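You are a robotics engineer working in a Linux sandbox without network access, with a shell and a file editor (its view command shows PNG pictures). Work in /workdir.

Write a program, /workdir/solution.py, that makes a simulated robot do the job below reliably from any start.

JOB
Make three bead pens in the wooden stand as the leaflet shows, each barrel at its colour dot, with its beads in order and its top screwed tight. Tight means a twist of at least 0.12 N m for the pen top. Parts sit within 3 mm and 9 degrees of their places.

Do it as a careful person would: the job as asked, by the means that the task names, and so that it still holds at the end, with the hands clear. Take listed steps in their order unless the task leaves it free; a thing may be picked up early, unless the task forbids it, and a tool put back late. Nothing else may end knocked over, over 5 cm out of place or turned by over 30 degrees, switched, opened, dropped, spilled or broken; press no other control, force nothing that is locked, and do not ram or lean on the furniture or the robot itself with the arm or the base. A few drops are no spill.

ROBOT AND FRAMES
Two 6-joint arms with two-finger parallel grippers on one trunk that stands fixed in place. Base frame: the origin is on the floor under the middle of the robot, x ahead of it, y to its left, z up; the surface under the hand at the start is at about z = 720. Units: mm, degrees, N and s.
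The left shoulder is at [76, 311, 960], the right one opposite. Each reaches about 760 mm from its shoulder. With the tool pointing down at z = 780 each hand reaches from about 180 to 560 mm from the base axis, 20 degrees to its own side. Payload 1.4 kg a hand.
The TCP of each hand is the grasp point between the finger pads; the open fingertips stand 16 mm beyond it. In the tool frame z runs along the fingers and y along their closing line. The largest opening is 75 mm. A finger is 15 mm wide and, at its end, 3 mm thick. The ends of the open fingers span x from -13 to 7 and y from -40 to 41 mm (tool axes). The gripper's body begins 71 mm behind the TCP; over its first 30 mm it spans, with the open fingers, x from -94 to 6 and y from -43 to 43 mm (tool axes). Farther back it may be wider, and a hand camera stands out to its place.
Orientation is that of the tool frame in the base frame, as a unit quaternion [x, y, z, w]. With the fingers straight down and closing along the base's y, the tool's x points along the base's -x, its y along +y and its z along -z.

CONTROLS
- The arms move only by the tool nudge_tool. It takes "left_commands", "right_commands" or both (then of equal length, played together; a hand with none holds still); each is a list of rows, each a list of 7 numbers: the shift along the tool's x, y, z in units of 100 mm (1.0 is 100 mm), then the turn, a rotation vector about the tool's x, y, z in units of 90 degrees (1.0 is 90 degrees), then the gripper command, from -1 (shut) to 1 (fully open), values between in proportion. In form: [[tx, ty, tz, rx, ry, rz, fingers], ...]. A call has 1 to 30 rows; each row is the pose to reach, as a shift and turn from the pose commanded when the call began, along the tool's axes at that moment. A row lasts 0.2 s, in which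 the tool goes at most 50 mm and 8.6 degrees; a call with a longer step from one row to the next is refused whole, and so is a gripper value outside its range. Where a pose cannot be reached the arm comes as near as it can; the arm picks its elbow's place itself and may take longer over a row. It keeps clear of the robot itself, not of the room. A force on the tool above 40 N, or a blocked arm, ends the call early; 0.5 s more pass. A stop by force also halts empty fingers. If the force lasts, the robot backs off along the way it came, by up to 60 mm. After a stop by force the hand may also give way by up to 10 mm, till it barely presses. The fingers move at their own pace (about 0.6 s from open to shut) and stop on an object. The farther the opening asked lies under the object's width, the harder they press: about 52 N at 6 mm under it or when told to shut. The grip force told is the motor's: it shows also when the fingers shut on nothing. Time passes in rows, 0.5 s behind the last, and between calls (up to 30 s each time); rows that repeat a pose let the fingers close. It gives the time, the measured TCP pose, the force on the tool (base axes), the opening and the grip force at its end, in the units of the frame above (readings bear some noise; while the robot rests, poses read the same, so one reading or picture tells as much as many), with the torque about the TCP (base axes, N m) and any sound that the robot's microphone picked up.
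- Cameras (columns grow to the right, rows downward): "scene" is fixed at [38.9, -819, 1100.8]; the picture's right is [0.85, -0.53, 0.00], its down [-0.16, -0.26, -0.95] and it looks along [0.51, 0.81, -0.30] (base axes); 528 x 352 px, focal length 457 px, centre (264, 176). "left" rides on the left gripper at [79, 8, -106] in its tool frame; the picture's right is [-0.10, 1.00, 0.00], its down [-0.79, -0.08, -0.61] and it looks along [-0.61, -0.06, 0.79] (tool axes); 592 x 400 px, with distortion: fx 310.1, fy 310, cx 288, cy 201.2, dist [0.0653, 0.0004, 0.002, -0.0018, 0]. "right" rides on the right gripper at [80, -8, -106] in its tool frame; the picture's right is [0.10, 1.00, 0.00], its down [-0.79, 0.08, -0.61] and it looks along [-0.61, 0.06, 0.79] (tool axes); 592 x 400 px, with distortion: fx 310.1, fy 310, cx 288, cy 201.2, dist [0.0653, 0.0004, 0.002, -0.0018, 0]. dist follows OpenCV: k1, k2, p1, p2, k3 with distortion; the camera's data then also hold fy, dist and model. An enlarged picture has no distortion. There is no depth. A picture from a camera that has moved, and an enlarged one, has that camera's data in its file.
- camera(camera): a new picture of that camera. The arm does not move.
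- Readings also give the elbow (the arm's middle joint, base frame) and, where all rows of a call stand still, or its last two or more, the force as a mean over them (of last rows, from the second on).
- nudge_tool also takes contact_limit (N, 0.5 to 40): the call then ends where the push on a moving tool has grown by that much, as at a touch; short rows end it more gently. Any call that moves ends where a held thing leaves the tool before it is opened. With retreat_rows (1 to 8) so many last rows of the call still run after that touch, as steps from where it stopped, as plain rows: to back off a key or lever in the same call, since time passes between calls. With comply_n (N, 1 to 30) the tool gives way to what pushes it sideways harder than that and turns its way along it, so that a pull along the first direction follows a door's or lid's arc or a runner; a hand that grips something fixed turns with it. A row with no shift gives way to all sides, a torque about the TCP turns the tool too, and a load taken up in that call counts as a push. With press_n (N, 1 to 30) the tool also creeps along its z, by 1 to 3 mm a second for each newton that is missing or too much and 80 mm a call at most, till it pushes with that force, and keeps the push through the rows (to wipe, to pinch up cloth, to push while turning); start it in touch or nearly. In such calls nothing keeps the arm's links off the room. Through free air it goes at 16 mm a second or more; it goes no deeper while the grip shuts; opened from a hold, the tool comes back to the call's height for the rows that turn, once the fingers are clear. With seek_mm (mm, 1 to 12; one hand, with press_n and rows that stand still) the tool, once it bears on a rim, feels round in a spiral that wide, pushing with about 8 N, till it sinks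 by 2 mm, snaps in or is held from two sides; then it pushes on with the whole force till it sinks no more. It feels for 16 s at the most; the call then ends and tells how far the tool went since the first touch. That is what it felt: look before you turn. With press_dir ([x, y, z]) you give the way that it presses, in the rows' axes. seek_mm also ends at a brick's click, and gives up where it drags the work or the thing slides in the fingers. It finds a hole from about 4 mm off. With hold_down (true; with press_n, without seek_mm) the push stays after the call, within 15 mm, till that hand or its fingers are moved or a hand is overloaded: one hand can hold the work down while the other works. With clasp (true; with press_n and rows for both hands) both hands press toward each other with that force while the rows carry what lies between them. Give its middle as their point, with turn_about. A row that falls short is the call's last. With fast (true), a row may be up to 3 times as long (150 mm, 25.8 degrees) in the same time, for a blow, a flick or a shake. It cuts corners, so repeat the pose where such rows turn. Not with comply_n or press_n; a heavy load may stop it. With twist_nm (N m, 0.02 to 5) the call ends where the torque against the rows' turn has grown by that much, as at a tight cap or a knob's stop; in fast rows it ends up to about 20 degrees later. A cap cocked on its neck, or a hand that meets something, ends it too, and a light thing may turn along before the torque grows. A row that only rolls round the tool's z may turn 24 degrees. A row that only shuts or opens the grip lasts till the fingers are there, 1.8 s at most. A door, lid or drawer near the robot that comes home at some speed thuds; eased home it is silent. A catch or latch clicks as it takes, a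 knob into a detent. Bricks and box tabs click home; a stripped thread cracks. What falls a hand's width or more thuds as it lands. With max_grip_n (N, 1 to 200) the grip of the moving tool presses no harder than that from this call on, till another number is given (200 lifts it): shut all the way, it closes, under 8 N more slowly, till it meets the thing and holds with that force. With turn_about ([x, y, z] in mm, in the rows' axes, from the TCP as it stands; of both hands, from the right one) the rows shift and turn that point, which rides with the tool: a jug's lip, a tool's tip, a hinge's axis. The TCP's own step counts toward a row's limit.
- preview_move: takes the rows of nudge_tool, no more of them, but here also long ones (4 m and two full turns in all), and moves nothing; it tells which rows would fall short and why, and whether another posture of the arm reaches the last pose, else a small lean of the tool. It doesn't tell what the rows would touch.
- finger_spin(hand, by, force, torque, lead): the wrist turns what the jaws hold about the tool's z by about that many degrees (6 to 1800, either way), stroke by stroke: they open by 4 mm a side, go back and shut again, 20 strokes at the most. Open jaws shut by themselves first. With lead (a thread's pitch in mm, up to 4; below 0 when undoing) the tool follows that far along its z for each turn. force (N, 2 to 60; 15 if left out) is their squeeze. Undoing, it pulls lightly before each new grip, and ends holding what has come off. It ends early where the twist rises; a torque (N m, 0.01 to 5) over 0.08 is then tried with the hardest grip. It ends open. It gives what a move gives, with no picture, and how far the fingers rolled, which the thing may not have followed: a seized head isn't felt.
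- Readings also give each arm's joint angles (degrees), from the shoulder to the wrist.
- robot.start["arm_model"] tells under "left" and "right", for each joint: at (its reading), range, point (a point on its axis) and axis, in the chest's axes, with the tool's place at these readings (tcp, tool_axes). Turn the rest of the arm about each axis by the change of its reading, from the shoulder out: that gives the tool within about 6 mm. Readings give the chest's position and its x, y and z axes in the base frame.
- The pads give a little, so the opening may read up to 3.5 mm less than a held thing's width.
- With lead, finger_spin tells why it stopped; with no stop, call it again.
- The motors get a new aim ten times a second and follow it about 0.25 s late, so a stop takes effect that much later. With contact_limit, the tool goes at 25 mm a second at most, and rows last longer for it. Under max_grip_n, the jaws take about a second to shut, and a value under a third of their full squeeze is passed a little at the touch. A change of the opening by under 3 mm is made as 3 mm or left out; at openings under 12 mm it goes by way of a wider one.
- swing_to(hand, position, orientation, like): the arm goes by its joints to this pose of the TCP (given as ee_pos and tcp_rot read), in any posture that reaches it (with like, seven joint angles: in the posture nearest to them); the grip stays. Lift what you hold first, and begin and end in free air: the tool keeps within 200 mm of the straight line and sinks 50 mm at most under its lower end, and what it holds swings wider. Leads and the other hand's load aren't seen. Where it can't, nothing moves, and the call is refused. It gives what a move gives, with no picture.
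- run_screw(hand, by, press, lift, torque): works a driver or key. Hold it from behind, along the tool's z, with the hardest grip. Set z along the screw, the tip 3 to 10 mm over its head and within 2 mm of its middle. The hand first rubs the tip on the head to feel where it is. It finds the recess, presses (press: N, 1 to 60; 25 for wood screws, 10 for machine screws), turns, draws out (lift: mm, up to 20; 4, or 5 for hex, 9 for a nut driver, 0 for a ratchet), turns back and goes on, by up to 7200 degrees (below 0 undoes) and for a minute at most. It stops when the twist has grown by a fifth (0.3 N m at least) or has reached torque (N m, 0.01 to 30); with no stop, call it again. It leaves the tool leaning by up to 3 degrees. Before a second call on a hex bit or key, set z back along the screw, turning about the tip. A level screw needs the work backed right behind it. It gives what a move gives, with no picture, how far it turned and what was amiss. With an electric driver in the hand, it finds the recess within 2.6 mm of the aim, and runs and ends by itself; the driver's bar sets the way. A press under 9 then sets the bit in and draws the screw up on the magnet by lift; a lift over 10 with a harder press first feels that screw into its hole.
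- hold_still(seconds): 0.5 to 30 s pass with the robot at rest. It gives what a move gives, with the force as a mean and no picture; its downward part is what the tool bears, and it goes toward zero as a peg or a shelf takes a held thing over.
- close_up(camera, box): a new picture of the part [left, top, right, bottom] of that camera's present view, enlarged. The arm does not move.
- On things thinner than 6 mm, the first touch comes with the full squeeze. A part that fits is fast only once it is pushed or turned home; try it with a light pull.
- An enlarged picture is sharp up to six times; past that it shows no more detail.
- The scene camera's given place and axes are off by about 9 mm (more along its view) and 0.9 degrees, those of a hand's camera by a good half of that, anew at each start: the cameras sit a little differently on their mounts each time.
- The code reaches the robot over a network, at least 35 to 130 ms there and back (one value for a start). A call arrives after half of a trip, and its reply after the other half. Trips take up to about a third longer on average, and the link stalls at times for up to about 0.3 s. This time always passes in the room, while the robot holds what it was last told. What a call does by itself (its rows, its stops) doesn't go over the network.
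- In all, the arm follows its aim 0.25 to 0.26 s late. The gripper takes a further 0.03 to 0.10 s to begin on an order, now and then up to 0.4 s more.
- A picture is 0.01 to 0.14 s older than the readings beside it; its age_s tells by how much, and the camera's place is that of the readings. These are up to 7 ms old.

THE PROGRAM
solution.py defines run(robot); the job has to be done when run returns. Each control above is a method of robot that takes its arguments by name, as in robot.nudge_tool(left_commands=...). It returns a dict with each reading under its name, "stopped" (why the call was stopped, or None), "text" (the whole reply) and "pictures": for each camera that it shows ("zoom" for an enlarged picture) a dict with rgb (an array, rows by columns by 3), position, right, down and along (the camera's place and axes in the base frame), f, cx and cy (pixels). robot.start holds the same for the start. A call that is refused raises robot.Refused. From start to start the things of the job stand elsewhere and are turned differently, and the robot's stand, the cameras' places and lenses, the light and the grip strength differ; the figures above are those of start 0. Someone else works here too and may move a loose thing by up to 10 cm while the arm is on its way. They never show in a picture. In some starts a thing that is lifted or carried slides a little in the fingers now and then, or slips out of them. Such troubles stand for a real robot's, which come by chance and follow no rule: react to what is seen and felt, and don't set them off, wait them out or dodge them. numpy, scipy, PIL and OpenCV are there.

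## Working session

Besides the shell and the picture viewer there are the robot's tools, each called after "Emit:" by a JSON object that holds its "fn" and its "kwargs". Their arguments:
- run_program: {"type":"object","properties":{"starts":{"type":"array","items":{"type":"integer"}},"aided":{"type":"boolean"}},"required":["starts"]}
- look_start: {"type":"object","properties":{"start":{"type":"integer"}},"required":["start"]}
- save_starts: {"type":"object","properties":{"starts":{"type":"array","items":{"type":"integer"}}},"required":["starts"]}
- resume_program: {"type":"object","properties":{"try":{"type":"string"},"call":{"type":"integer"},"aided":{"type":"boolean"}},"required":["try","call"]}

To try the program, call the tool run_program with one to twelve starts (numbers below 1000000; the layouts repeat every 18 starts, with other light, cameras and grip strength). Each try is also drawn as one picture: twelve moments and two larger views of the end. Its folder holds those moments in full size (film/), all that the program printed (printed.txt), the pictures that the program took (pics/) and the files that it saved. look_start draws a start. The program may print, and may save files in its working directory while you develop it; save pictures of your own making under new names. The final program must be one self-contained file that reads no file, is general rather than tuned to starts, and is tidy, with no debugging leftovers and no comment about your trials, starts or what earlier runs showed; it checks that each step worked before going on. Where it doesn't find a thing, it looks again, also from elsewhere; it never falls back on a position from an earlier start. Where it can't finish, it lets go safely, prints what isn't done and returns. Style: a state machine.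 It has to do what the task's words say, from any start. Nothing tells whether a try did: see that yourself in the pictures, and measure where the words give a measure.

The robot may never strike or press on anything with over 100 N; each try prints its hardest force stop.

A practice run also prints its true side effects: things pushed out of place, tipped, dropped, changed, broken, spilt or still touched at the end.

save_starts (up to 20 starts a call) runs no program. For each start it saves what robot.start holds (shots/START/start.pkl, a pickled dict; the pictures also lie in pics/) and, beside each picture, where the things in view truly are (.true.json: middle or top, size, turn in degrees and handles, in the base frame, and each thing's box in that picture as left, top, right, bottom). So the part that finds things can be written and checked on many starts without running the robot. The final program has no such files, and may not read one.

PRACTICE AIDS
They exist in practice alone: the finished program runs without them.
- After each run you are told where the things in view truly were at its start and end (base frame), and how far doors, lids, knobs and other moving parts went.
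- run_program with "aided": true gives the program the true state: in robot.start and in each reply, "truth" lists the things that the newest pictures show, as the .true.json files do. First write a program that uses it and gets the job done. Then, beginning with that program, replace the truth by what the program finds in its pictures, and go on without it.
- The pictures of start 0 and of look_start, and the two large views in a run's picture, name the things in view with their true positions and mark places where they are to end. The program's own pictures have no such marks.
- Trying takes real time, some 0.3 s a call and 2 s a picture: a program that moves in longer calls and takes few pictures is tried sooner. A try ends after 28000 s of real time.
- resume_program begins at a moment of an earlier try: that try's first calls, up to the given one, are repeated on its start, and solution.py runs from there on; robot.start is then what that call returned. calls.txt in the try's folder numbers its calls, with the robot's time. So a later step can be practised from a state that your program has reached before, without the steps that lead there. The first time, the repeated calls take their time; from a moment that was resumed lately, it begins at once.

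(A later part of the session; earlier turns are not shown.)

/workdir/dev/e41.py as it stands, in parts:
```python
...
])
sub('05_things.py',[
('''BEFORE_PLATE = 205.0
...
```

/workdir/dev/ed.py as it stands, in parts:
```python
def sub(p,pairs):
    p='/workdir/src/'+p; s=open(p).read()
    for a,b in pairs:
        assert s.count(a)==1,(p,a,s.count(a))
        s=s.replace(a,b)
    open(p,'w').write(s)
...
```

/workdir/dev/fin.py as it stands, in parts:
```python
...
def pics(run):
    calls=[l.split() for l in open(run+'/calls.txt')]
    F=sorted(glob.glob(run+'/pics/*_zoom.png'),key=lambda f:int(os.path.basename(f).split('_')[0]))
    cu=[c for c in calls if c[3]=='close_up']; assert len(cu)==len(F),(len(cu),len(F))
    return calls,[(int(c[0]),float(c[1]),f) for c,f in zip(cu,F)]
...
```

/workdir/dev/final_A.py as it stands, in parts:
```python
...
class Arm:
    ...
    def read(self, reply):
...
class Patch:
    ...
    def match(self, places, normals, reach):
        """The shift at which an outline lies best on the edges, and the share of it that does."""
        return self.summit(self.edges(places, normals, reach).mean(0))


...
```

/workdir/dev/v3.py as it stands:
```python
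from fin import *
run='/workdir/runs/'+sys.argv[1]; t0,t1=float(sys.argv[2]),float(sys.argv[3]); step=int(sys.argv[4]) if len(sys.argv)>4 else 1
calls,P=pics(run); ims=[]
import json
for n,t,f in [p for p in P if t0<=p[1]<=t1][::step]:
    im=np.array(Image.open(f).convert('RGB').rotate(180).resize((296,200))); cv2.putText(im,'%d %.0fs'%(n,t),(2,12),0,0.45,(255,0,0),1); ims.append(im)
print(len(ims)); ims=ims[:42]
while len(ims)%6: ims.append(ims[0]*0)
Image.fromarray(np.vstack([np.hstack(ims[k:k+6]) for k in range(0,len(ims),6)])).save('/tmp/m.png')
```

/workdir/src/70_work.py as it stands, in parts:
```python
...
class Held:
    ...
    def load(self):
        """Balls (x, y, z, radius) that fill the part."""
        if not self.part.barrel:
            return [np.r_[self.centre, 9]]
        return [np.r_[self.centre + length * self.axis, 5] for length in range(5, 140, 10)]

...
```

View /tmp/m.png

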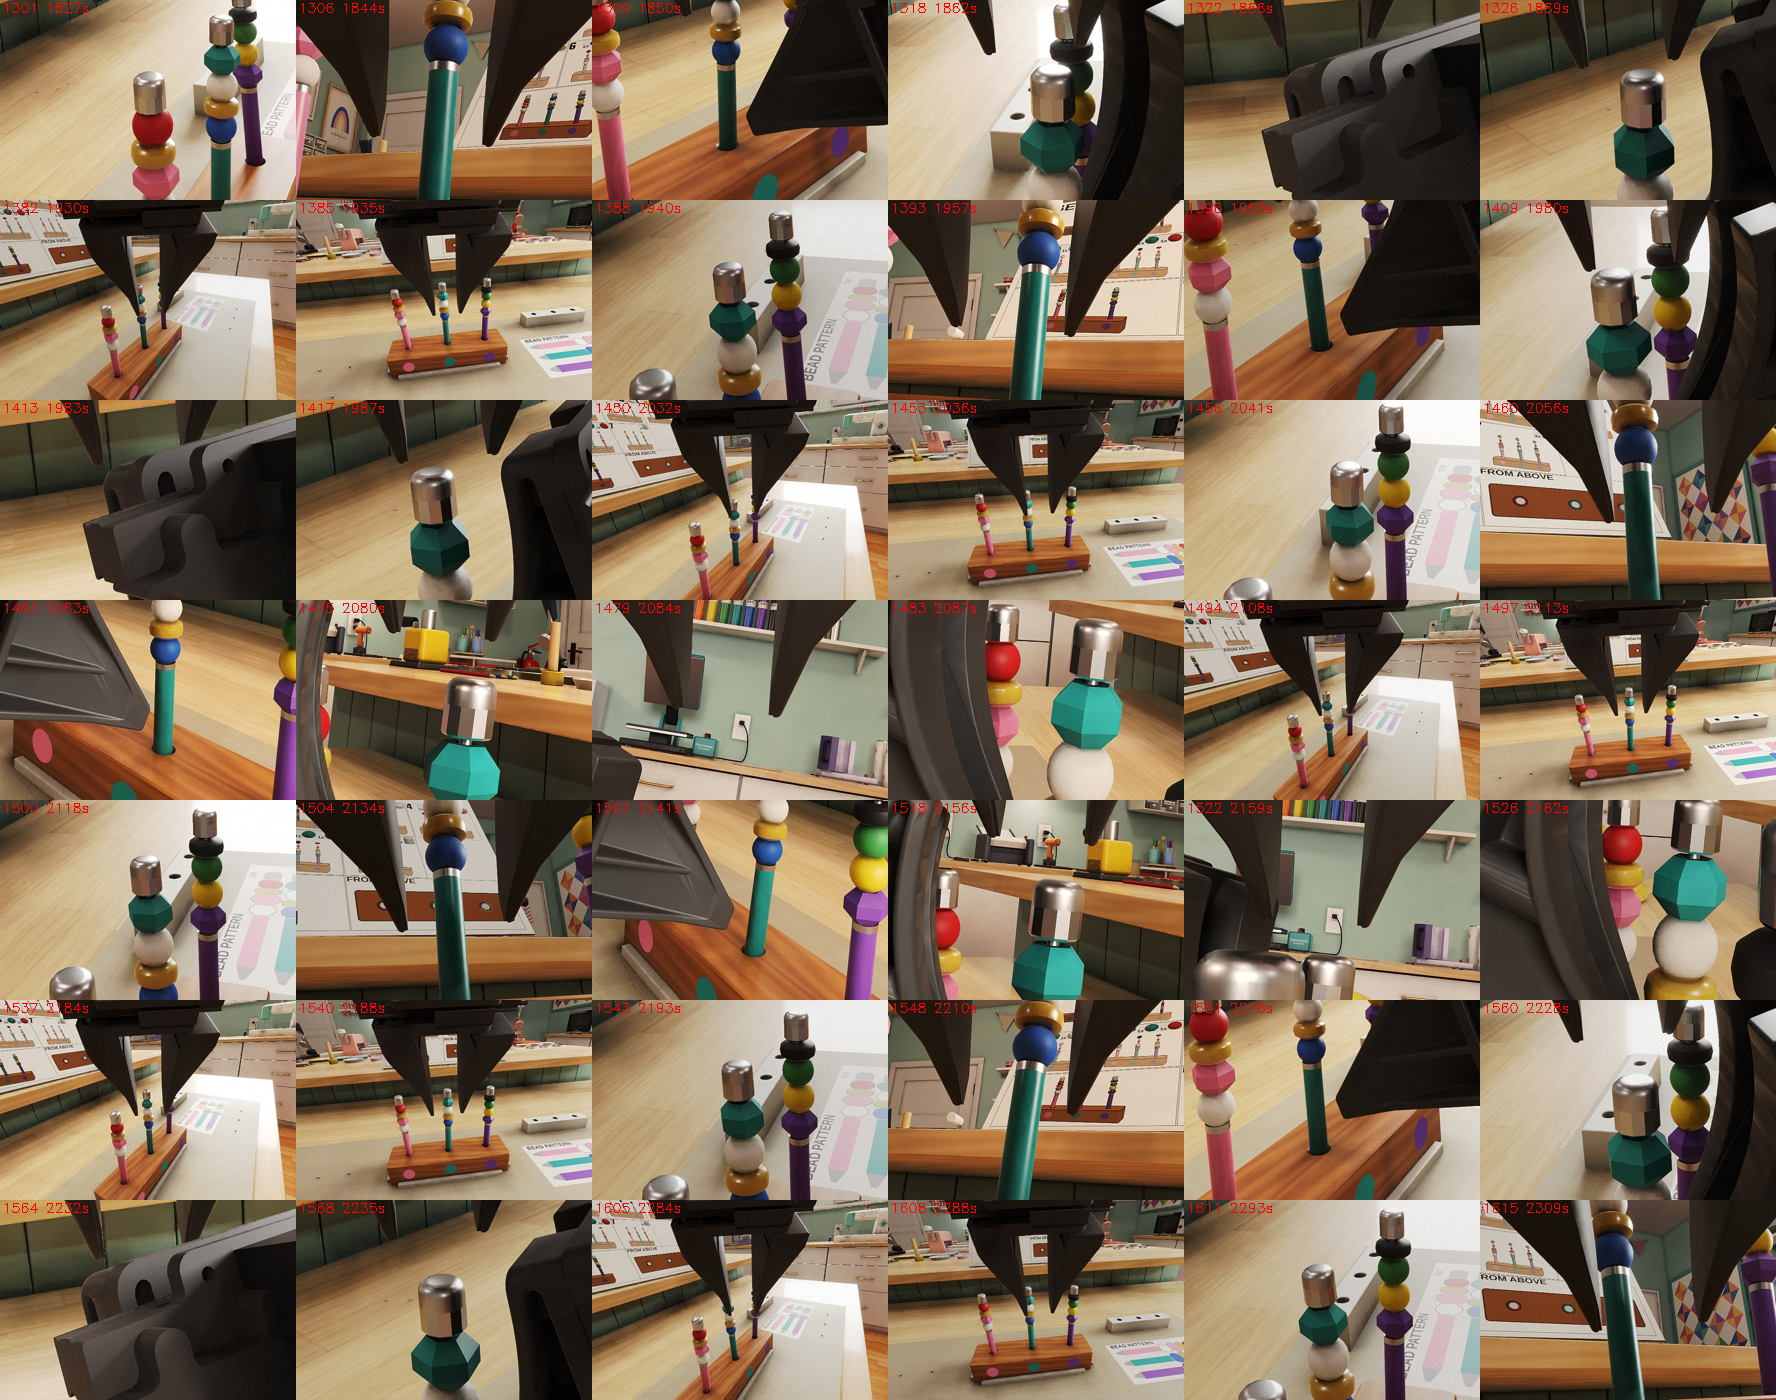

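```bash
cd /workdir/dev; cat fin.py | head -30; sed -n '1464,1486p' ../runs/045_start141/calls.txt | tr '\n' ';'; python3 - <<'E'
import sys; sys.argv=['x']
import json,numpy as np
np.set_printoptions(precision=2,suppress=True)
exec(open('fin.py').read().split("if __name__")[0])
calls,P=pics('/workdir/runs/045_start141')
for n,t,f in P:
    if n in (1318,1322,1326,1475,1479,1483,1518,1522,1526) or 2300<t<2900:
        j=json.load(open(f.rsplit('.',1)[0]+'.json'))
        al=np.array(j['along']); pos=np.array(j['position'])
        ray=al+np.array(j['right'])*(296-j['cx'])/j['f']+np.array(j['down'])*(200-j['cy'])/j['f']
        print(n,t,pos,'look yaw %.0f pitch %.0f'%(np.degrees(np.arctan2(al[1],al[0])),np.degrees(np.arcsin(al[2]))),'ray pitch %.0f'%np.degrees(np.arcsin(ray[2]/np.linalg.norm(ray))),j.get('cx'),j.get('cy'),j.get('f'))
E
```

```text
import sys,glob,os,numpy as np,cv2
from PIL import Image
def pics(run):
    calls=[l.split() for l in open(run+'/calls.txt')]
    F=sorted(glob.glob(run+'/pics/*_zoom.png'),key=lambda f:int(os.path.basename(f).split('_')[0]))
    cu=[c for c in calls if c[3]=='close_up']; assert len(cu)==len(F),(len(cu),len(F))
    return calls,[(int(c[0]),float(c[1]),f) for c,f in zip(cu,F)]
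if __name__=='__main__':
    rows=[]
    for run in sorted(glob.glob('/workdir/runs/%s_*'%sys.argv[1])):
        calls,P=pics(run)
        after=[b for a,b in zip(P,P[1:]) if b[0]-a[0]>45][-3:]
        ims=[]
        for n,t,f in after:
            im=Image.open(f).convert('RGB').rotate(180); w,h=im.size; im=np.array(im.crop((w//2-110,0,w//2+110,h)).resize((143,260)))
            cv2.putText(im,'%s %d'%(run[-3:],n),(2,12),0,0.42,(255,0,0),1); ims.append(im)
        while len(ims)<3: ims.append(np.zeros((260,143,3),np.uint8))
        rows.append(np.hstack(ims+[np.zeros((260,8,3),np.uint8)]))
    while len(rows)%4: rows.append(rows[0]*0)
    Image.fromarray(np.vstack([np.hstack(rows[k:k+4]) for k in range(0,len(rows),4)])).save('/tmp/m.png')
1464 2065.7 s nudge_tool;1465 2067.4 s nudge_tool;1466 2068.5 s nudge_tool;1467 2069.7 s nudge_tool;1468 2071.4 s nudge_tool;1469 2073.2 s nudge_tool;1470 2074.3 s nudge_tool;1471 2078.0 s nudge_tool;1472 2078.0 s preview_move;1473 2079.2 s nudge_tool;1474 2080.2 s hold_still;1475 2080.3 s close_up;1476 2080.3 s preview_move;1477 2082.7 s nudge_tool;1478 2083.7 s hold_still;1479 2083.8 s close_up;1480 2083.8 s preview_move;1481 2085.6 s nudge_tool;1482 2086.6 s hold_still;1483 2086.7 s close_up;1484 2086.7 s preview_move;1485 2087.9 s nudge_tool;1486 2087.9 s preview_move;1318 1861.7 [526.  181.7 932.5] look yaw -74 pitch -13 ray pitch -23 305.8 405.2 1085.1
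1322 1866.0 [429.8  60.3 935. ] look yaw -4 pitch -14 ray pitch -25 314.6 420.3 1091.3
1326 1869.3 [460.4 137.2 929.5] look yaw -39 pitch -14 ray pitch -23 304.2 378.3 1090.8
1475 2080.3 [482.7 -62.3 884.3] look yaw 52 pitch 4 ray pitch -8 297.2 424.0 1083.9
1479 2083.8 [568.3 -93.5 869.7] look yaw 92 pitch 5 ray pitch 1 321.4 273.5 1087.7
1483 2086.7 [524.8 -83.8 899. ] look yaw 72 pitch 7 ray pitch -13 248.5 587.8 1092.4
1518 2155.7 [503.3 -75.7 884.1] look yaw 62 pitch 4 ray pitch -7 281.7 415.4 1084.7
1522 2159.0 [567.8 -92.6 867.4] look yaw 92 pitch 5 ray pitch 2 328.3 252.5 1087.7
1526 2161.7 [537.5 -87.9 899.7] look yaw 77 pitch 6 ray pitch -13 234.6 579.6 1092.9
1615 2308.9 [431.6 128.9 752.5] look yaw -35 pitch 18 ray pitch 16 258.5 237.5 932.2
1618 2316.1 [ 367.6 -120.4  913.1] look yaw 43 pitch -11 ray pitch -28 309.7 503.8 998.5
1631 2334.5 [441.6 -11.4 923.9] look yaw 22 pitch -10 ray pitch -21 273.1 413.4 1091.3
1635 2338.2 [530.9 -88.6 931.8] look yaw 72 pitch -9 ray pitch -25 241.7 496.7 1091.8
1639 2341.1 [470.2 -62.  908.9] look yaw 47 pitch -13 ray pitch -15 297.2 229.7 1077.9
1682 2397.5 [429.7 225.3 958.9] look yaw -57 pitch -22 ray pitch -22 291.7 201.2 317.2
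1685 2401.6 [335.   62.  959.3] look yaw -5 pitch -24 ray pitch -24 291.7 201.2 317.2
1688 2406.6 [492.8 233.2 960.1] look yaw -70 pitch -7 ray pitch -25 304.2 546.6 1092.3
1693 2423.3 [419.6 -26.7 746.4] look yaw 35 pitch 14 ray pitch 15 467.6 207.7 933.3
1696 2429.1 [390.3 248.9 881.9] look yaw -53 pitch -1 ray pitch -18 300.2 513.4 998.5
1719 2476.3 [432.5 227.7 958. ] look yaw -56 pitch -22 ray pitch -22 291.7 201.2 317.2
1722 2480.4 [336.   63.1 959.9] look yaw -4 pitch -24 ray pitch -24 291.7 201.2 317.2
1725 2485.3 [505.2 215.7 959.8] look yaw -71 pitch -7 ray pitch -25 307.6 539.8 1092.4
1730 2503.0 [457.8 -97.8 746.6] look yaw 38 pitch 13 ray pitch 14 191.4 173.6 926.6
1736 2517.2 [447.5 211.9 960.2] look yaw -57 pitch -22 ray pitch -22 291.7 201.2 317.2
1739 2521.6 [350.8  48.9 960.3] look yaw -5 pitch -24 ray pitch -24 291.7 201.2 317.2
1742 2526.5 [505.4 214.5 957.6] look yaw -71 pitch -7 ray pitch -24 312.6 525.7 1085.6
1746 2542.9 [440.6 114.4 753.1] look yaw -34 pitch 18 ray pitch 16 291.0 240.6 932.7
1749 2550.1 [ 378.  -149.5  910.2] look yaw 40 pitch -12 ray pitch -27 230.5 475.6 998.5
1759 2563.0 [452.7 -35.  925.3] look yaw 20 pitch -10 ray pitch -22 193.1 423.8 1091.8
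1763 2566.9 [ 538.7 -117.5  929.3] look yaw 72 pitch -11 ray pitch -22 210.6 420.4 1091.8
1767 2570.0 [478.7 -83.6 915.3] look yaw 46 pitch -13 ray pitch -17 255.8 277.0 1086.9
1856 2672.6 [504.4 210.7 959.2] look yaw -72 pitch -7 ray pitch -25 295.3 539.5 1085.6
1860 2688.1 [ 580.9 -192.   756.2] look yaw 93 pitch 18 ray pitch 17 311.5 218.0 925.5
1864 2697.0 [335.1 -87.4 942.7] look yaw 7 pitch -15 ray pitch -32 296.9 500.8 998.1
1876 2713.1 [535.  93. 909.] look yaw -74 pitch -2 ray pitch -14 331.9 427.4 1091.8
1880 2716.8 [446.   14.5 901.5] look yaw -24 pitch -4 ray pitch -12 314.4 354.4 1080.9
1884 2719.9 [481.3  64.3 899.5] look yaw -49 pitch -4 ray pitch -11 293.6 336.9 1079.4
1935 2775.4 [442.5 213.4 964.1] look yaw -56 pitch -22 ray pitch -22 291.7 201.2 317.2
1938 2779.6 [349.7  49.1 962.9] look yaw -6 pitch -23 ray pitch -23 291.7 201.2 317.2
1941 2784.7 [523.4 149.7 964.8] look yaw -77 pitch -7 ray pitch -26 307.6 579.3 1092.4
1945 2800.3 [ 552.  -195.3  754. ] look yaw 82 pitch 17 ray pitch 16 317.6 225.7 932.7
1949 2809.2 [332.9 -81.3 948.2] look yaw 6 pitch -15 ray pitch -33 297.0 519.7 998.5
1958 2822.3 [535.3  94.3 902.4] look yaw -74 pitch -3 ray pitch -12 328.5 368.0 1090.8
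1962 2825.8 [458.   37.1 901. ] look yaw -34 pitch -5 ray pitch -12 321.5 332.8 1088.4
1966 2828.7 [494.6  71.2 912.8] look yaw -54 pitch -2 ray pitch -16 331.9 475.8 1091.8
```

```bash
cd /workdir/dev; python3 v3.py 045_start141 2300 2900
```

```text
36
```

View /tmp/m.png

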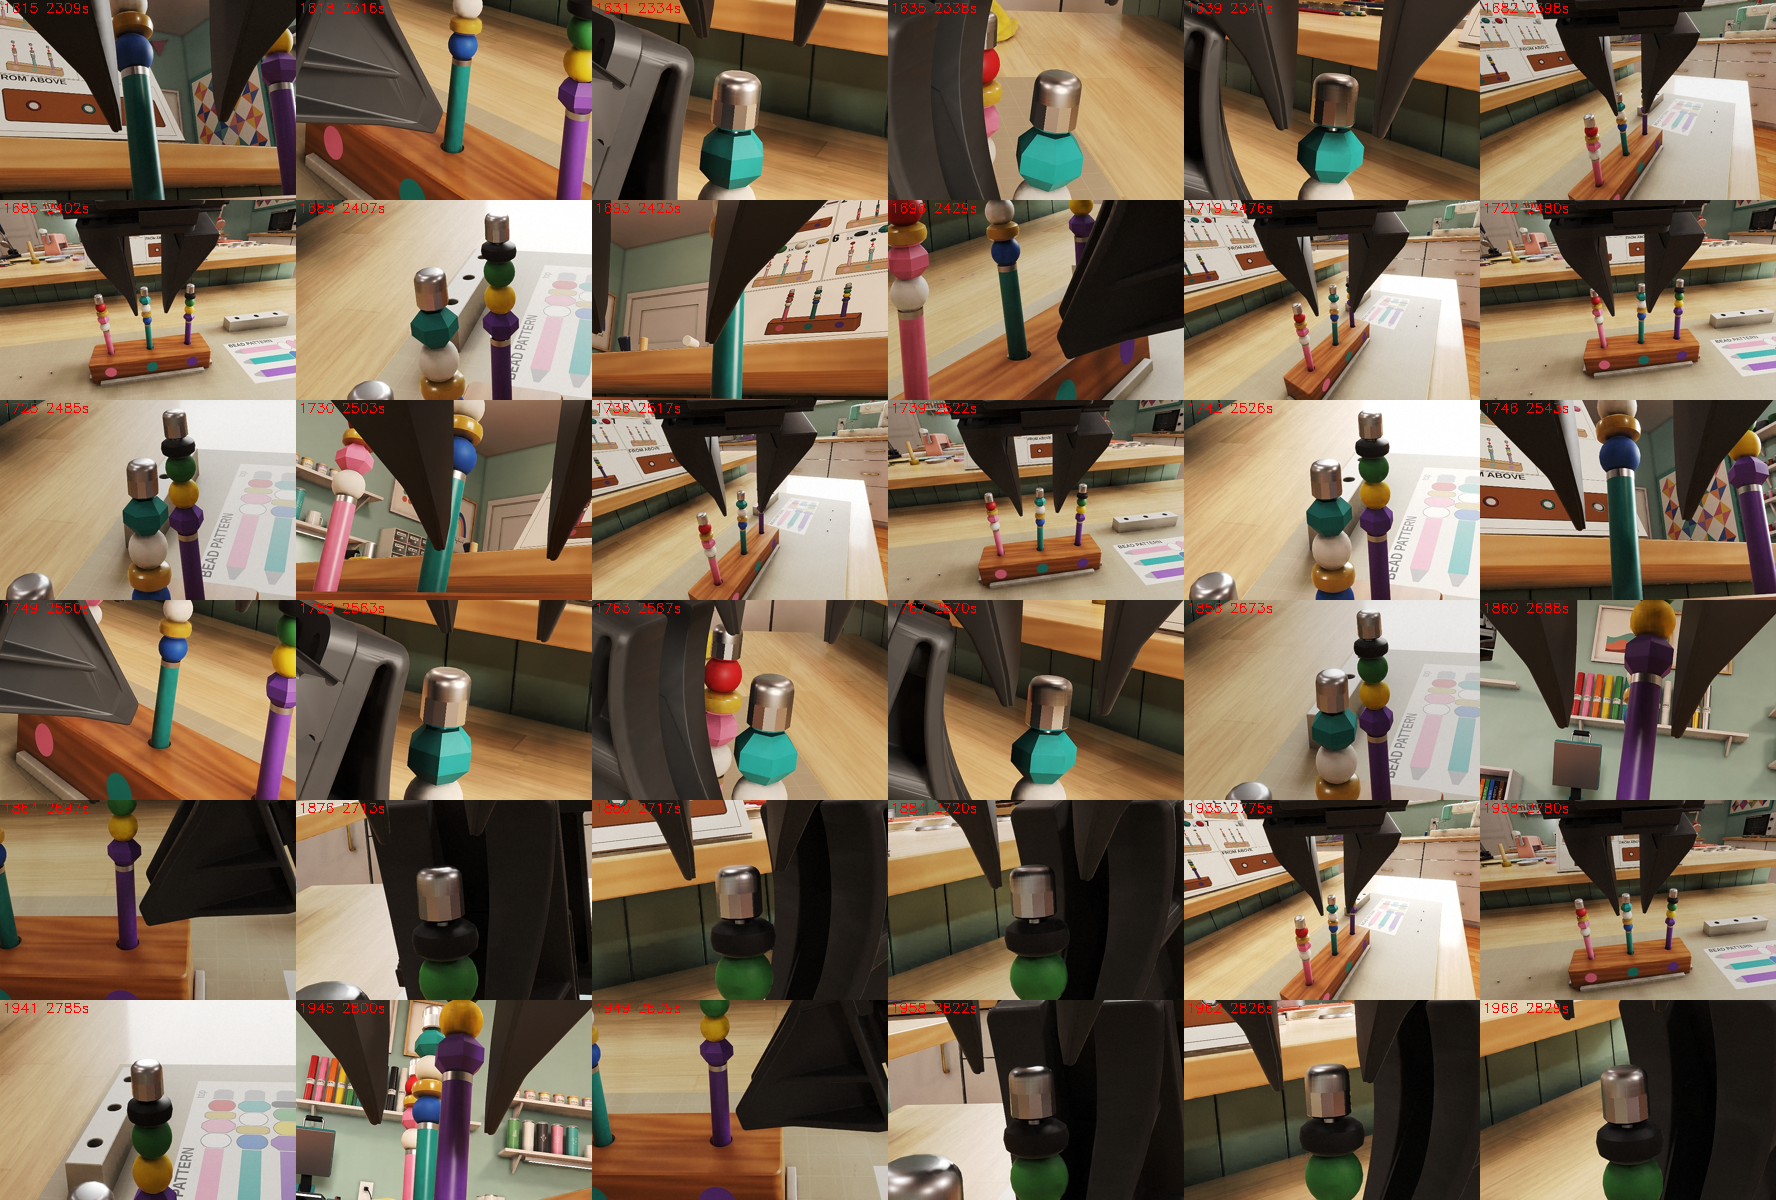

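```bash
cd /workdir; cat runs/04[0-2]_*/dbg.txt | awk '$2=="top"{printf "%.2f\n", int($3*20)/20}' | sort | uniq -c; grep -h "^ *[0-9]*   top 0\.[3-5]" -H runs/04[0-2]_*/dbg.txt | cut -c1-100; python3 - <<'E'
import glob,re,numpy as np
np.set_printoptions(precision=2,suppress=True)
op,gr=[],[]
for f in glob.glob('/workdir/runs/04[0-2]_*/dbg.txt'):
    for l in open(f):
        m=re.match(r'\s*\d+ stroke \[(.*?)\] \[(.*?)\] (\d+) M (\S+) w (\S+)',l)
        if m:
            e=np.array(m[2].split(),float); (op if float(m[5])>18 else gr).append([np.hypot(*e[:2]),abs(e[2])])
for a in (op,gr):
    a=np.array(a); print(len(a),np.percentile(a,[50,90,97,99,100],axis=0).T)
import pickle
# miss after the back pivot
M=[]
for d in glob.glob('/workdir/runs/04[12]_*'):
    C=[c for c in pickle.load(open(d+'/log.pkl','rb'))['calls'] if 'p' in c]
    for i,c in enumerate(C[:-1]):
        if 'follow<pivot<stroke' in c['stack'] and 'trim<settle<stroke' in C[i+1]['stack']:
            k=i+1
            while k+1<len(C) and 'trim<settle<stroke' in C[k+1]['stack']: k+=1
            e=C[k]['p']-c['p']; M.append([np.hypot(*e[:2]),abs(e[2]),k-i])
M=np.array(M); print(len(M),np.percentile(M,[50,90,97,99,100],axis=0).T, np.bincount(M[:,2].astype(int)))
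E
```

```text
      1 0.40
      2 0.45
      2 0.50
     18 0.55
     33 0.60
     80 0.65
    116 0.70
     64 0.75
     30 0.80
      8 0.85
runs/040_start102/dbg.txt:1299   top 0.45 [-5.5 -9.2]
runs/040_start106/dbg.txt:1376   top 0.52 [4.2 2.1]
runs/040_start106/dbg.txt:1653   top 0.58 [-5.   3.1]
runs/040_start106/dbg.txt:1867   top 0.59 [ 0.  -1.8]
runs/040_start106/dbg.txt:1871   top 0.59 [ 3.1 -3. ]
runs/040_start106/dbg.txt:1875   top 0.59 [ 2.6 -1.6]
runs/040_start107/dbg.txt:1251   top 0.59 [-5.8  3.7]
runs/040_start96/dbg.txt:1148   top 0.58 [ 2.9 -0.8]
runs/041_start113/dbg.txt:1062   top 0.59 [-3.8  3.3]
runs/041_start113/dbg.txt:1066   top 0.54 [-7.6  0.1]
runs/041_start117/dbg.txt:1370   top 0.56 [-6.   2.4]
runs/041_start120/dbg.txt:1088   top 0.57 [ 0.3 -4.3]
runs/041_start122/dbg.txt:1694   top 0.58 [-5.8  2.4]
runs/041_start122/dbg.txt:1766   top 0.56 [-3.7  4.5]
runs/041_start122/dbg.txt:1770   top 0.58 [2.8 4.4]
runs/041_start122/dbg.txt:1774   top 0.58 [-0.3  5.2]
runs/041_start123/dbg.txt:1344   top 0.44 [-1.2 -4.8]
runs/041_start123/dbg.txt:1764   top 0.48 [ 0.2 -9.6]
runs/041_start124/dbg.txt:1250   top 0.59 [5.  0.9]
runs/041_start124/dbg.txt:1503   top 0.59 [-2.4  0.8]
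runs/042_start126/dbg.txt:2357   top 0.58 [-2.  -2.2]
runs/042_start127/dbg.txt:1983   top 0.57 [-1.9  1.1]
runs/042_start130/dbg.txt:1766   top 0.59 [-6.5  4. ]
340 [[ 1.84  3.73  4.88  6.2   8.43]
 [ 1.5   3.5   4.5   5.74 10.6 ]]
2465 [[1.2  2.2  2.83 3.27 6.1 ]
 [0.5  1.4  2.   2.8  9.7 ]]
480 [[ 2.02  3.73  4.81  5.59  6.54]
 [ 1.83  4.65  6.99  8.29 25.08]
 [ 1.    4.    6.    6.    6.  ]] [  0 262  95  49  38  16  20]
```

```bash
cd /workdir; cat runs/03[5-9]_*/printed.txt runs/04*/printed.txt | grep Trouble | sed 's/Trouble[^:]*: //; s/\(pink\|teal\|purple\|white\|red\|blue\|yellow\|green\|gold\|black\)/C/g; s/\(left\|right\)/S/' | sort | uniq -c | sort -rn; sed -n 60,388p src/70_work.py | grep -v "dbg("
```

```text
     44 no clear way for the S arm
     37 the rod of the C pen is not to be seen
     37 the C part is not where it was
     34 the C part does not go on the C pen
     34 the C part did not come between the fingers
     31 no C part is to be found
     28 the S hand has no room to turn
     26 the top part did not come between the fingers
     18 the S fingers are not to be seen
     18 the C part is out of reach
     17 the fingers did not close on the top of the C pen
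     16 the S hand is not to be seen from the side
     14 the top part does not go on the C pen
     14 the S arm did not get through
     13 no place to put the C part down
     11 the top part does not come over the rod of the C pen
     10 the fingers did not close on the top part
      9 the fingers did not close on the C part
      9 the C barrel is not to be found
      8 the top of the C pen is not to be seen
      8 the top of the C pen does not get tight
      6 the fingers did not close on the C barrel
      6 the C barrel is not where it was
      6 the C barrel is not to be seen
      6 the C barrel cannot be taken
      5 the fingers did not stay on the top of the C pen
      5 the C barrel is not to be seen over its socket
      3 the top part slipped out
      3 the top part is not where it was
      3 the C part is not on the C pen
      2 the top part is not on the C pen
      2 the top part has turned in the fingers
      2 the fingers do not hold the C barrel
      2 no top part is to be found
      1 the C part slipped out
      1 the C part has turned in the fingers
      1 the C part does not come over the rod of the C pen
      1 no place to put the top part down

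    @property
    def target(self):
        """The tip for the hand that holds the part."""
        return self.tip - self.offset


class Worker(Scout):
    """Takes parts and builds the pens."""

    def __init__(self, robot):
        super().__init__(robot)
        self.watcher = None

    # ---- taking a bead or a top

    def reach_for(self, part, grip):
        """Opens the hand over a part and looks at it from there."""
        grip.arm.opening = jaws_for(part.shape)
        self.travel(grip.arm, grip.p + 45 * UP, grip.yaw, grip.tilt)
        return grip.arm.look(3.5, at=part.centre)

    def straddle(self, part, grip):
        """Sets the open fingers down on both sides of a part; gives its middle in the tool's frame."""
        arm = grip.arm
        goal = pinch_poses(self.room, part, np.array([grip.yaw]), np.array([grip.tilt]))[0][0]
        wanted = grip.rot.T @ (part.centre - goal)
        corner = HEEL - [TIP_WIDTH * (grip.tilt < 0), 0, 0]
        landing = goal + grip.rot @ corner
        plumb = self.room.off_mat(part.centre) > -8 or np.hypot(*(landing - arm.chain.base)[:2]) < UNDER_SHOULDER
        arm.go((goal + 20 * UP, grip.yaw, grip.tilt), pace=12)
        arm.hover(landing - 2.5 * UP, grip.rot, corner, 8, 1.2, plumb=plumb)
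        landed = landing
        for attempt in range(4):
            arm.touch_down(corner, min(landing[2], landed[2]), plumb)
            landed = arm.locate(corner)
            centre = part.centre + np.clip(landed[2] - landing[2] - 0.8, -7, 3) * UP
            view = arm.look(4, at=centre)
            patch = Patch(view, centre, detail=6.0)
            shift, score, _ = fit_outline(patch, centre, part.shape, 5, part.axis)
            if score < 0.35:
                break
            p, rot = arm.pose()
            point = rot.T @ (meeting(view.planes(patch.pixel(shift)), centre, (5, 5, 0.6)) - p)
            miss = rot @ (point - wanted) * [1, 1, 0]
            ahead, leeway = miss @ level(grip.yaw), 0.25 * attempt
            if -2.5 - leeway < ahead < (1.5 if part.shape is FLAT else 2.5) + leeway and np.linalg.norm(miss) < 3.5:
                return point * [1, 0, 1]
            arm.dip(-5, corner, plumb=plumb)
            arm.hover(landed + miss, grip.rot, corner, 3, 1.0, 1.5, plumb)
        arm.rise(45)
        raise Trouble("the %s part did not come between the fingers" % part.kind)

    def take(self, part, grip):
        arm = grip.arm
        centre = self.straddle(part, grip)
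        arm.grip(0, max_grip_n=22)
        held = Held(arm, part, grip, centre, arm.pose()[1].T @ part.axis, arm.width)
        if abs(arm.width - part.shape.width + 1) > 3.5:
            self.room.empty_grips += [part.centre] * (arm.width < 3)
            self.let_go(arm, part.shape)
            raise Trouble("the fingers did not close on the %s part" % part.kind)
        self.held = held
        self.room.parts.remove(part)
        arm.shift(10 * UP, pace=4)
        arm.rise(35)
        self.check_hold()

    def check_hold(self):
        if self.held.lost:
            raise Trouble("the %s part slipped out" % self.held.part.kind)

    def let_go(self, arm, shape):
        arm.grip(jaws_for(shape))
        arm.shift(12 * UP, pace=5)
        arm.rise(35)

    def set_down(self, pen):
        """Puts the held bead or top on a free spot of the mat; gives where its middle should be."""
        held, arm, shape = self.held, self.held.arm, self.held.part.shape
        self.park(self.room.other(arm))
        (spot, yaw), tilt = free_spot(self.room, held, pen), held.grip.last_tilt
        rot = attitude(yaw, tilt)
        lowest = held.lowest(tilt)
        self.travel(arm, spot + 40 * UP - rot @ lowest, yaw, tilt)
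        self.check_hold()
        arm.go((spot + 12 * UP - rot @ lowest, yaw, tilt), pace=8)
        arm.touch_down(lowest, spot[2], plumb=True)
        centre = arm.locate(held.centre) * [1, 1, 0] + (spot[2] + shape.height / 2) * UP
        self.held = None
        self.let_go(arm, shape)
        return centre

    # ---- barrels

    def take_barrel(self, barrel, grip):
        arm = grip.arm
        arm.opening = 32
        self.travel(arm, grip.p + 15 * UP - 40 * level(grip.yaw), grip.yaw, grip.tilt)
        view = arm.look(3, at=barrel.mark.at - 10 * UP)
        seen = barrel_near(view, barrel.kind, barrel.mark.at, 14)
        if not seen:
            self.room.barrels.remove(barrel)
            raise Trouble("the %s barrel is not where it was" % barrel.kind)
        self.calibration.add(seen, barrel.mark, 0.3)
        self.calibration.solve(2)
        view.place()
        neck = meeting(view.planes(seen.pixel), barrel.mark.at)
        goal = neck - BARREL_GRIP * UP
        arm.go((goal, grip.yaw, grip.tilt), pace=8)
        arm.settle(goal, grip.rot, across=1.0, along=2.0)
        arm.grip(0, max_grip_n=200)
        if not 6 < arm.width < 11:
            arm.grip(32)
            arm.shift(15 * UP - 40 * level(grip.yaw))
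            raise Trouble("the fingers did not close on the %s barrel" % barrel.kind)
        p, rot = arm.pose()
        foot = neck - (BARREL_LENGTH - COLLAR) * UP
        self.held = Held(arm, barrel, grip, rot.T @ (foot - p), rot.T @ UP, arm.width)
        self.room.barrels.remove(barrel)
        arm.shift(50 * UP, pace=6)
        self.check_hold()

    def measure_barrel(self, pen):
        """Finds where the held barrel is, as against its socket, and how it leans."""
        held, arm, mouth = self.held, self.held.arm, pen.socket.at
        p, rot = arm.pose()
        axis = rot @ held.axis
        end = p + rot @ held.centre + NIB * axis
        views = arm.look(2, at=end + 10 * UP), self.room.other(arm).look(3, at=end - 8 * UP)
        own, side = seen = [barrel_near(view, pen.colour, end, 16, axis, np.arange(-20, 21.0)) for view in views]
        patch = Patch(views[1], mouth, (26, 26))
        place, depth = hole_in(patch, mouth, SOCKET_RADIUS, 12)
        if not all(seen) or depth < 0.2:
            raise Trouble("the %s barrel is not to be seen over its socket" % pen.colour)
        across = moved(views[1].planes(side.pixel), mouth - patch.room(place))
        end = meeting(views[0].planes(own.pixel)[:1] + across, end)
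        axis = unit(meeting([(unit(np.cross(one.view.ray(one.pixel), one.axis)), 0 * UP) for one in seen], axis))
        held.centre, held.axis = rot.T @ (end - NIB * axis - p), rot.T @ axis
        return Seen("socket", views[1], patch.pixel(place), mouth, depth)

    def seat(self, pen, swing):
        """Lets the held barrel down into its socket."""
        held, arm, mouth, yaw = self.held, self.held.arm, pen.socket.at, self.held.grip.last_yaw
        rot = attitude(yaw, held.upright_tilt)
        self.travel(arm, mouth + 25 * UP - rot @ held.centre, yaw, held.upright_tilt)
        self.check_hold()
        self.watch(arm, mouth + 20 * UP, yaw, pen, swing)
        for _ in range(3):
            for _ in range(2):
                socket = self.measure_barrel(pen)
                arm.hover(mouth, attitude(yaw, held.upright_tilt), held.centre, 6, 1.0)
                self.check_hold()
            arm.sink(arm.locate(held.centre)[2] - mouth[2] + 26, held.centre, patience=2)
            depth = mouth[2] - arm.locate(held.centre)[2]
            self.check_hold()
            if depth > NIB + 2:
                break
            arm.dip(-depth - 16, held.centre)
        else:
            raise Trouble("the %s barrel does not go into its socket" % pen.colour)
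        self.leave_barrel()
        self.calibration.add(socket, pen.socket, 0.4)
        self.calibration.solve(2)

    def put_back(self):
        """Lets the held barrel down into the rack where it stood."""
        held, arm, yaw = self.held, self.held.arm, self.held.grip.yaw
        rot, mouth = attitude(yaw, held.upright_tilt), held.part.mark.at * [1, 1, 0] + RACK_TOP_Z * UP
        self.park(self.room.other(arm))
        self.travel(arm, mouth + 25 * UP - rot @ held.centre, yaw, held.upright_tilt)
        arm.hover(mouth, rot, held.centre, 6, 1.0)
        arm.sink(26, held.centre)
        self.leave_barrel()
        self.room.barrels.append(held.part)

    def leave_barrel(self):
        arm, self.held = self.held.arm, None
        arm.grip(16)
        arm.grip(30)
        arm.shift(-35 * level(arm.yaw))

    # ---- threading

    def watch(self, arm, target, yaw, pen, swing):
        """Brings the other hand's camera to look at a point of a pen, swung round from an arm's heading."""
        self.watcher = self.room.other(arm)
        if not self.face(self.watcher, target, yaw + swing * arm.sign, 48, 250, ignore=[pen], sway=(30, 18, 70)):
            raise Trouble("no place to watch the %s pen from" % pen.colour)

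    def rod_planes(self, pen, view, tip, cover, reach):
        """The planes in which a view shows a rod's tip; the points of cover span what may hide it."""
        drops = np.arange(0, 40, 0.5)
        clear = beyond(rim(view.project(cover)), view.project(tip - drops[:, None] * UP)) / view.scale(tip)
        covered = drops[clear < 1.5].max(initial=0)
        bare = pen.tip[2] - pen.filled(pen.layers)[2]
        planes = []
        if bare - covered < 10:
            centre = pen.filled(pen.layers - 1) + tip - pen.tip
            patch = Patch(view, centre, (24, 30), 5.0)
            shift, score = fit_pair(patch, [hull + tip - pen.tip for hull in pen.hulls(pen.layers - 1)], reach)
            if score > 0.42 and np.abs(shift).max() < reach - 0.2:
                tip, reach = tip + patch.room(shift) - centre, 2
                planes = view.planes(view.project(tip))
        if bare - covered > 3.5:
            seen = rod_near(view, tip - covered * UP, min(bare - covered - 1, 22), reach, end=not covered)
            if seen:
                planes[:1 if covered else 2] = view.planes(seen.pixel)[:1 if covered else 2]
        return planes

    def find_held(self, own, side):
        """Finds the held part by its own hand's picture and one from the side; gives the offset between them."""
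        held, arm, shape = self.held, self.held.arm, self.held.part.shape
        p, rot = arm.pose()
        centre, axis = p + rot @ held.taken_at, rot @ held.axis
        patch = Patch(own, centre, detail=6.0)
        shift, score, _ = fit_outline(patch, centre, shape, 7, axis)
        centre = meeting(own.planes(patch.pixel(shift)), centre, (2, 2, 2))
        held.centre = rot.T @ (centre - p)
        if score < 0.42:
            raise Trouble("the %s part has turned in the fingers" % held.part.kind)
        patch = Patch(side, centre, (34, 34), 5.0)
        found, fingers, cover = fingers_near(patch, p, rot, arm.width, rim(patch.flat(centre + shape.hull())))
        if fingers < 0.4:
            raise Trouble("the %s hand is not to be seen from the side" % arm.side)
        ray = unit(centre - own.at)
        slide = DEPTH_DOUBT * patch.flat(centre + ray)
        weight = np.linalg.inv(np.outer(slide, slide) + 0.6 ** 2 * np.eye(2))
        shift, arc = arc_near(patch, patch.room(found), shape, axis, cover, weight)
        if arc > 0.9:
            centre, found = centre + DEPTH_DOUBT * (slide @ weight @ shift) * ray, found + shift
        held.centre = rot.T @ (centre - p)
        return patch.room(found) - patch.room(patch.flat(centre))

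    def measure(self, pen, sight):
        """Finds the held part and the rod's tip in both hands' pictures; gives the way from the tip to the bore."""
        held, arm = self.held, self.held.arm
        middle = (arm.locate(held.centre) + sight.target - 6 * UP) / 2
        own, side = arm.look(3.2, at=middle), self.watcher.look(3.8, at=middle + sight.offset + 3 * UP)
        sight.offset = self.find_held(own, side)
        p, rot = arm.pose()
        cover, reach = p + held.skin @ rot.T, 4 if sight.known else 11
        across = self.rod_planes(pen, side, sight.tip, cover + sight.offset + (not sight.known) * 10 * UP, reach)
        if across:
            sight.tip = meeting(across, sight.tip)
        along = moved(self.rod_planes(pen, own, sight.target, cover, reach), sight.offset)
        if along:
            sight.tip = meeting(across + along[:1], sight.tip)
        agreed = all(abs(normal @ (sight.tip - at)) < 3 for normal, at in along)
        if not sight.known and not (across and along and agreed):
            raise Trouble("the rod of the %s pen is not to be seen" % pen.colour)
        sight.known = True
        return arm.locate(held.bore) - sight.target

    def line_up(self, pen, rot, sight):
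        """Brings the held part's bore over a rod's tip, unless it is on the rod already."""
        held, arm = self.held, self.held.arm
        for attempt in range(6):
            out = self.measure(pen, sight)
            miss = np.linalg.norm(out + (out[2] + 0.5) * arm.arc(held.bore, arm.q))
            if (1.0 < out[2] < 8 and miss < 0.5 + 0.2 * attempt) or (out[2] < -2.5 and np.hypot(*out[:2]) < 1.5):
                return
            arm.hover(sight.target - 0.5 * UP, rot, held.bore, 5.5, 0.45, 1.5)
            self.check_hold()
        raise Trouble("the %s part does not come over the rod of the %s pen" % (held.part.kind, pen.colour))

    def lower(self, sight):
        """Lets the held part down over a rod's tip."""
        held, arm = self.held, self.held.arm
        depth = arm.locate(held.bore)[2] - sight.target[2] + (5.5 if held.part.shape is CAP else 11.0)
        arm.sink(max(depth, 1.0), held.bore, patience=2)
        self.check_hold()

    def check_on(self, pen, sight):
        """Checks in the pictures that a rod is well in the held part."""
        out, part = self.measure(pen, sight), self.held.part
        PULL(pen, part.shape)
        if np.hypot(*out[:2]) > 3.0 or out[2] > (-2.8 if part.shape is CAP else -6.0):
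            raise Trouble("the %s part does not go on the %s pen" % (part.kind, pen.colour))

    def lifts_pen(self, pen, sight):
        """Whether a pen comes along when the held top is lifted a little."""
        held, beads = self.held, pen.filled(1) + sight.tip - pen.tip
        before = Patch(self.watcher.look(3.5, at=beads), beads, (6, 16))
        lift = held.arm.sink(-10, held.bore, patience=5)
        after = Patch(self.watcher.look(3.5, at=beads), beads, (21, 33))
        shift, _ = after.summit(-cv2.matchTemplate(after.image, before.image, cv2.TM_SQDIFF))
        return shift[1] > min(3.0, lift - 5.5)

    def thread(self, pen, swing):
        """Puts the held bead or top on a pen's rod, and lets go once the rod is found to be in it.

        A top takes hold of the rod as soon as it is on, so it is never carried off without a light pull first.
        """
        held, arm, shape, tilt = self.held, self.held.arm, self.held.part.shape, self.held.upright_tilt
        yaw = threading_yaws(self.room, arm, pen, [tilt])[tilt][0]
        rot, sight = attitude(yaw, tilt), Sight(pen.tip, np.zeros(3))
        self.travel(arm, pen.tip + 30 * UP - rot @ held.bore, yaw, tilt)
        self.check_hold()
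        arm.hover(pen.tip, rot, held.bore, 13, 3.0, 3.0)
        self.watch(arm, pen.tip, yaw, pen, swing)
        try:
            self.line_up(pen, rot, sight)
            self.lower(sight)
            self.check_on(pen, sight)
        except Trouble:
            if shape is not CAP or held.lost or not self.lifts_pen(pen, sight):
                raise
            self.lower(sight)
        arm.grip(jaws_for(shape) + 2)
        self.held = None
        arm.shift(30 * UP - 15 * level(yaw))
```

```bash
cd /workdir/dev; rm -rf src_045; cp -r ../src src_045; cat ed.py; python3 - <<'E'
from ed import *
sub('05_things.py' if False else '../src/05_things.py',[]) if False else None
E
sed -n 116,128p ../src/05_things.py
```

```text
def sub(p,pairs):
    p='/workdir/src/'+p; s=open(p).read()
    for a,b in pairs:
        assert s.count(a)==1,(p,a,s.count(a))
        s=s.replace(a,b)
    open(p,'w').write(s)
def between(p,start,end,new):
    p='/workdir/src/'+p; s=open(p).read(); a=s.index(start); b=s.index(end,a) if end else len(s)
    open(p,'w').write(s[:a]+new+s[b:])

# How far below a top's middle the fingers reach when they turn it, and how wide they open to go back.
TURN_RISE = 5.0
TURN_OPENING = 21.0

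# The twist that makes a top tight (N m), and by how much the last strokes together have to exceed it.
TIGHT = 0.12
EXCESS = 0.13

# How far a top sinks in a turn, how far it is turned at most, and how long a stroke is once the grip may slip.
THREAD_PITCH = 0.5
MOST_TURN = 2400.0
SHORT_STROKE = 45.0
```

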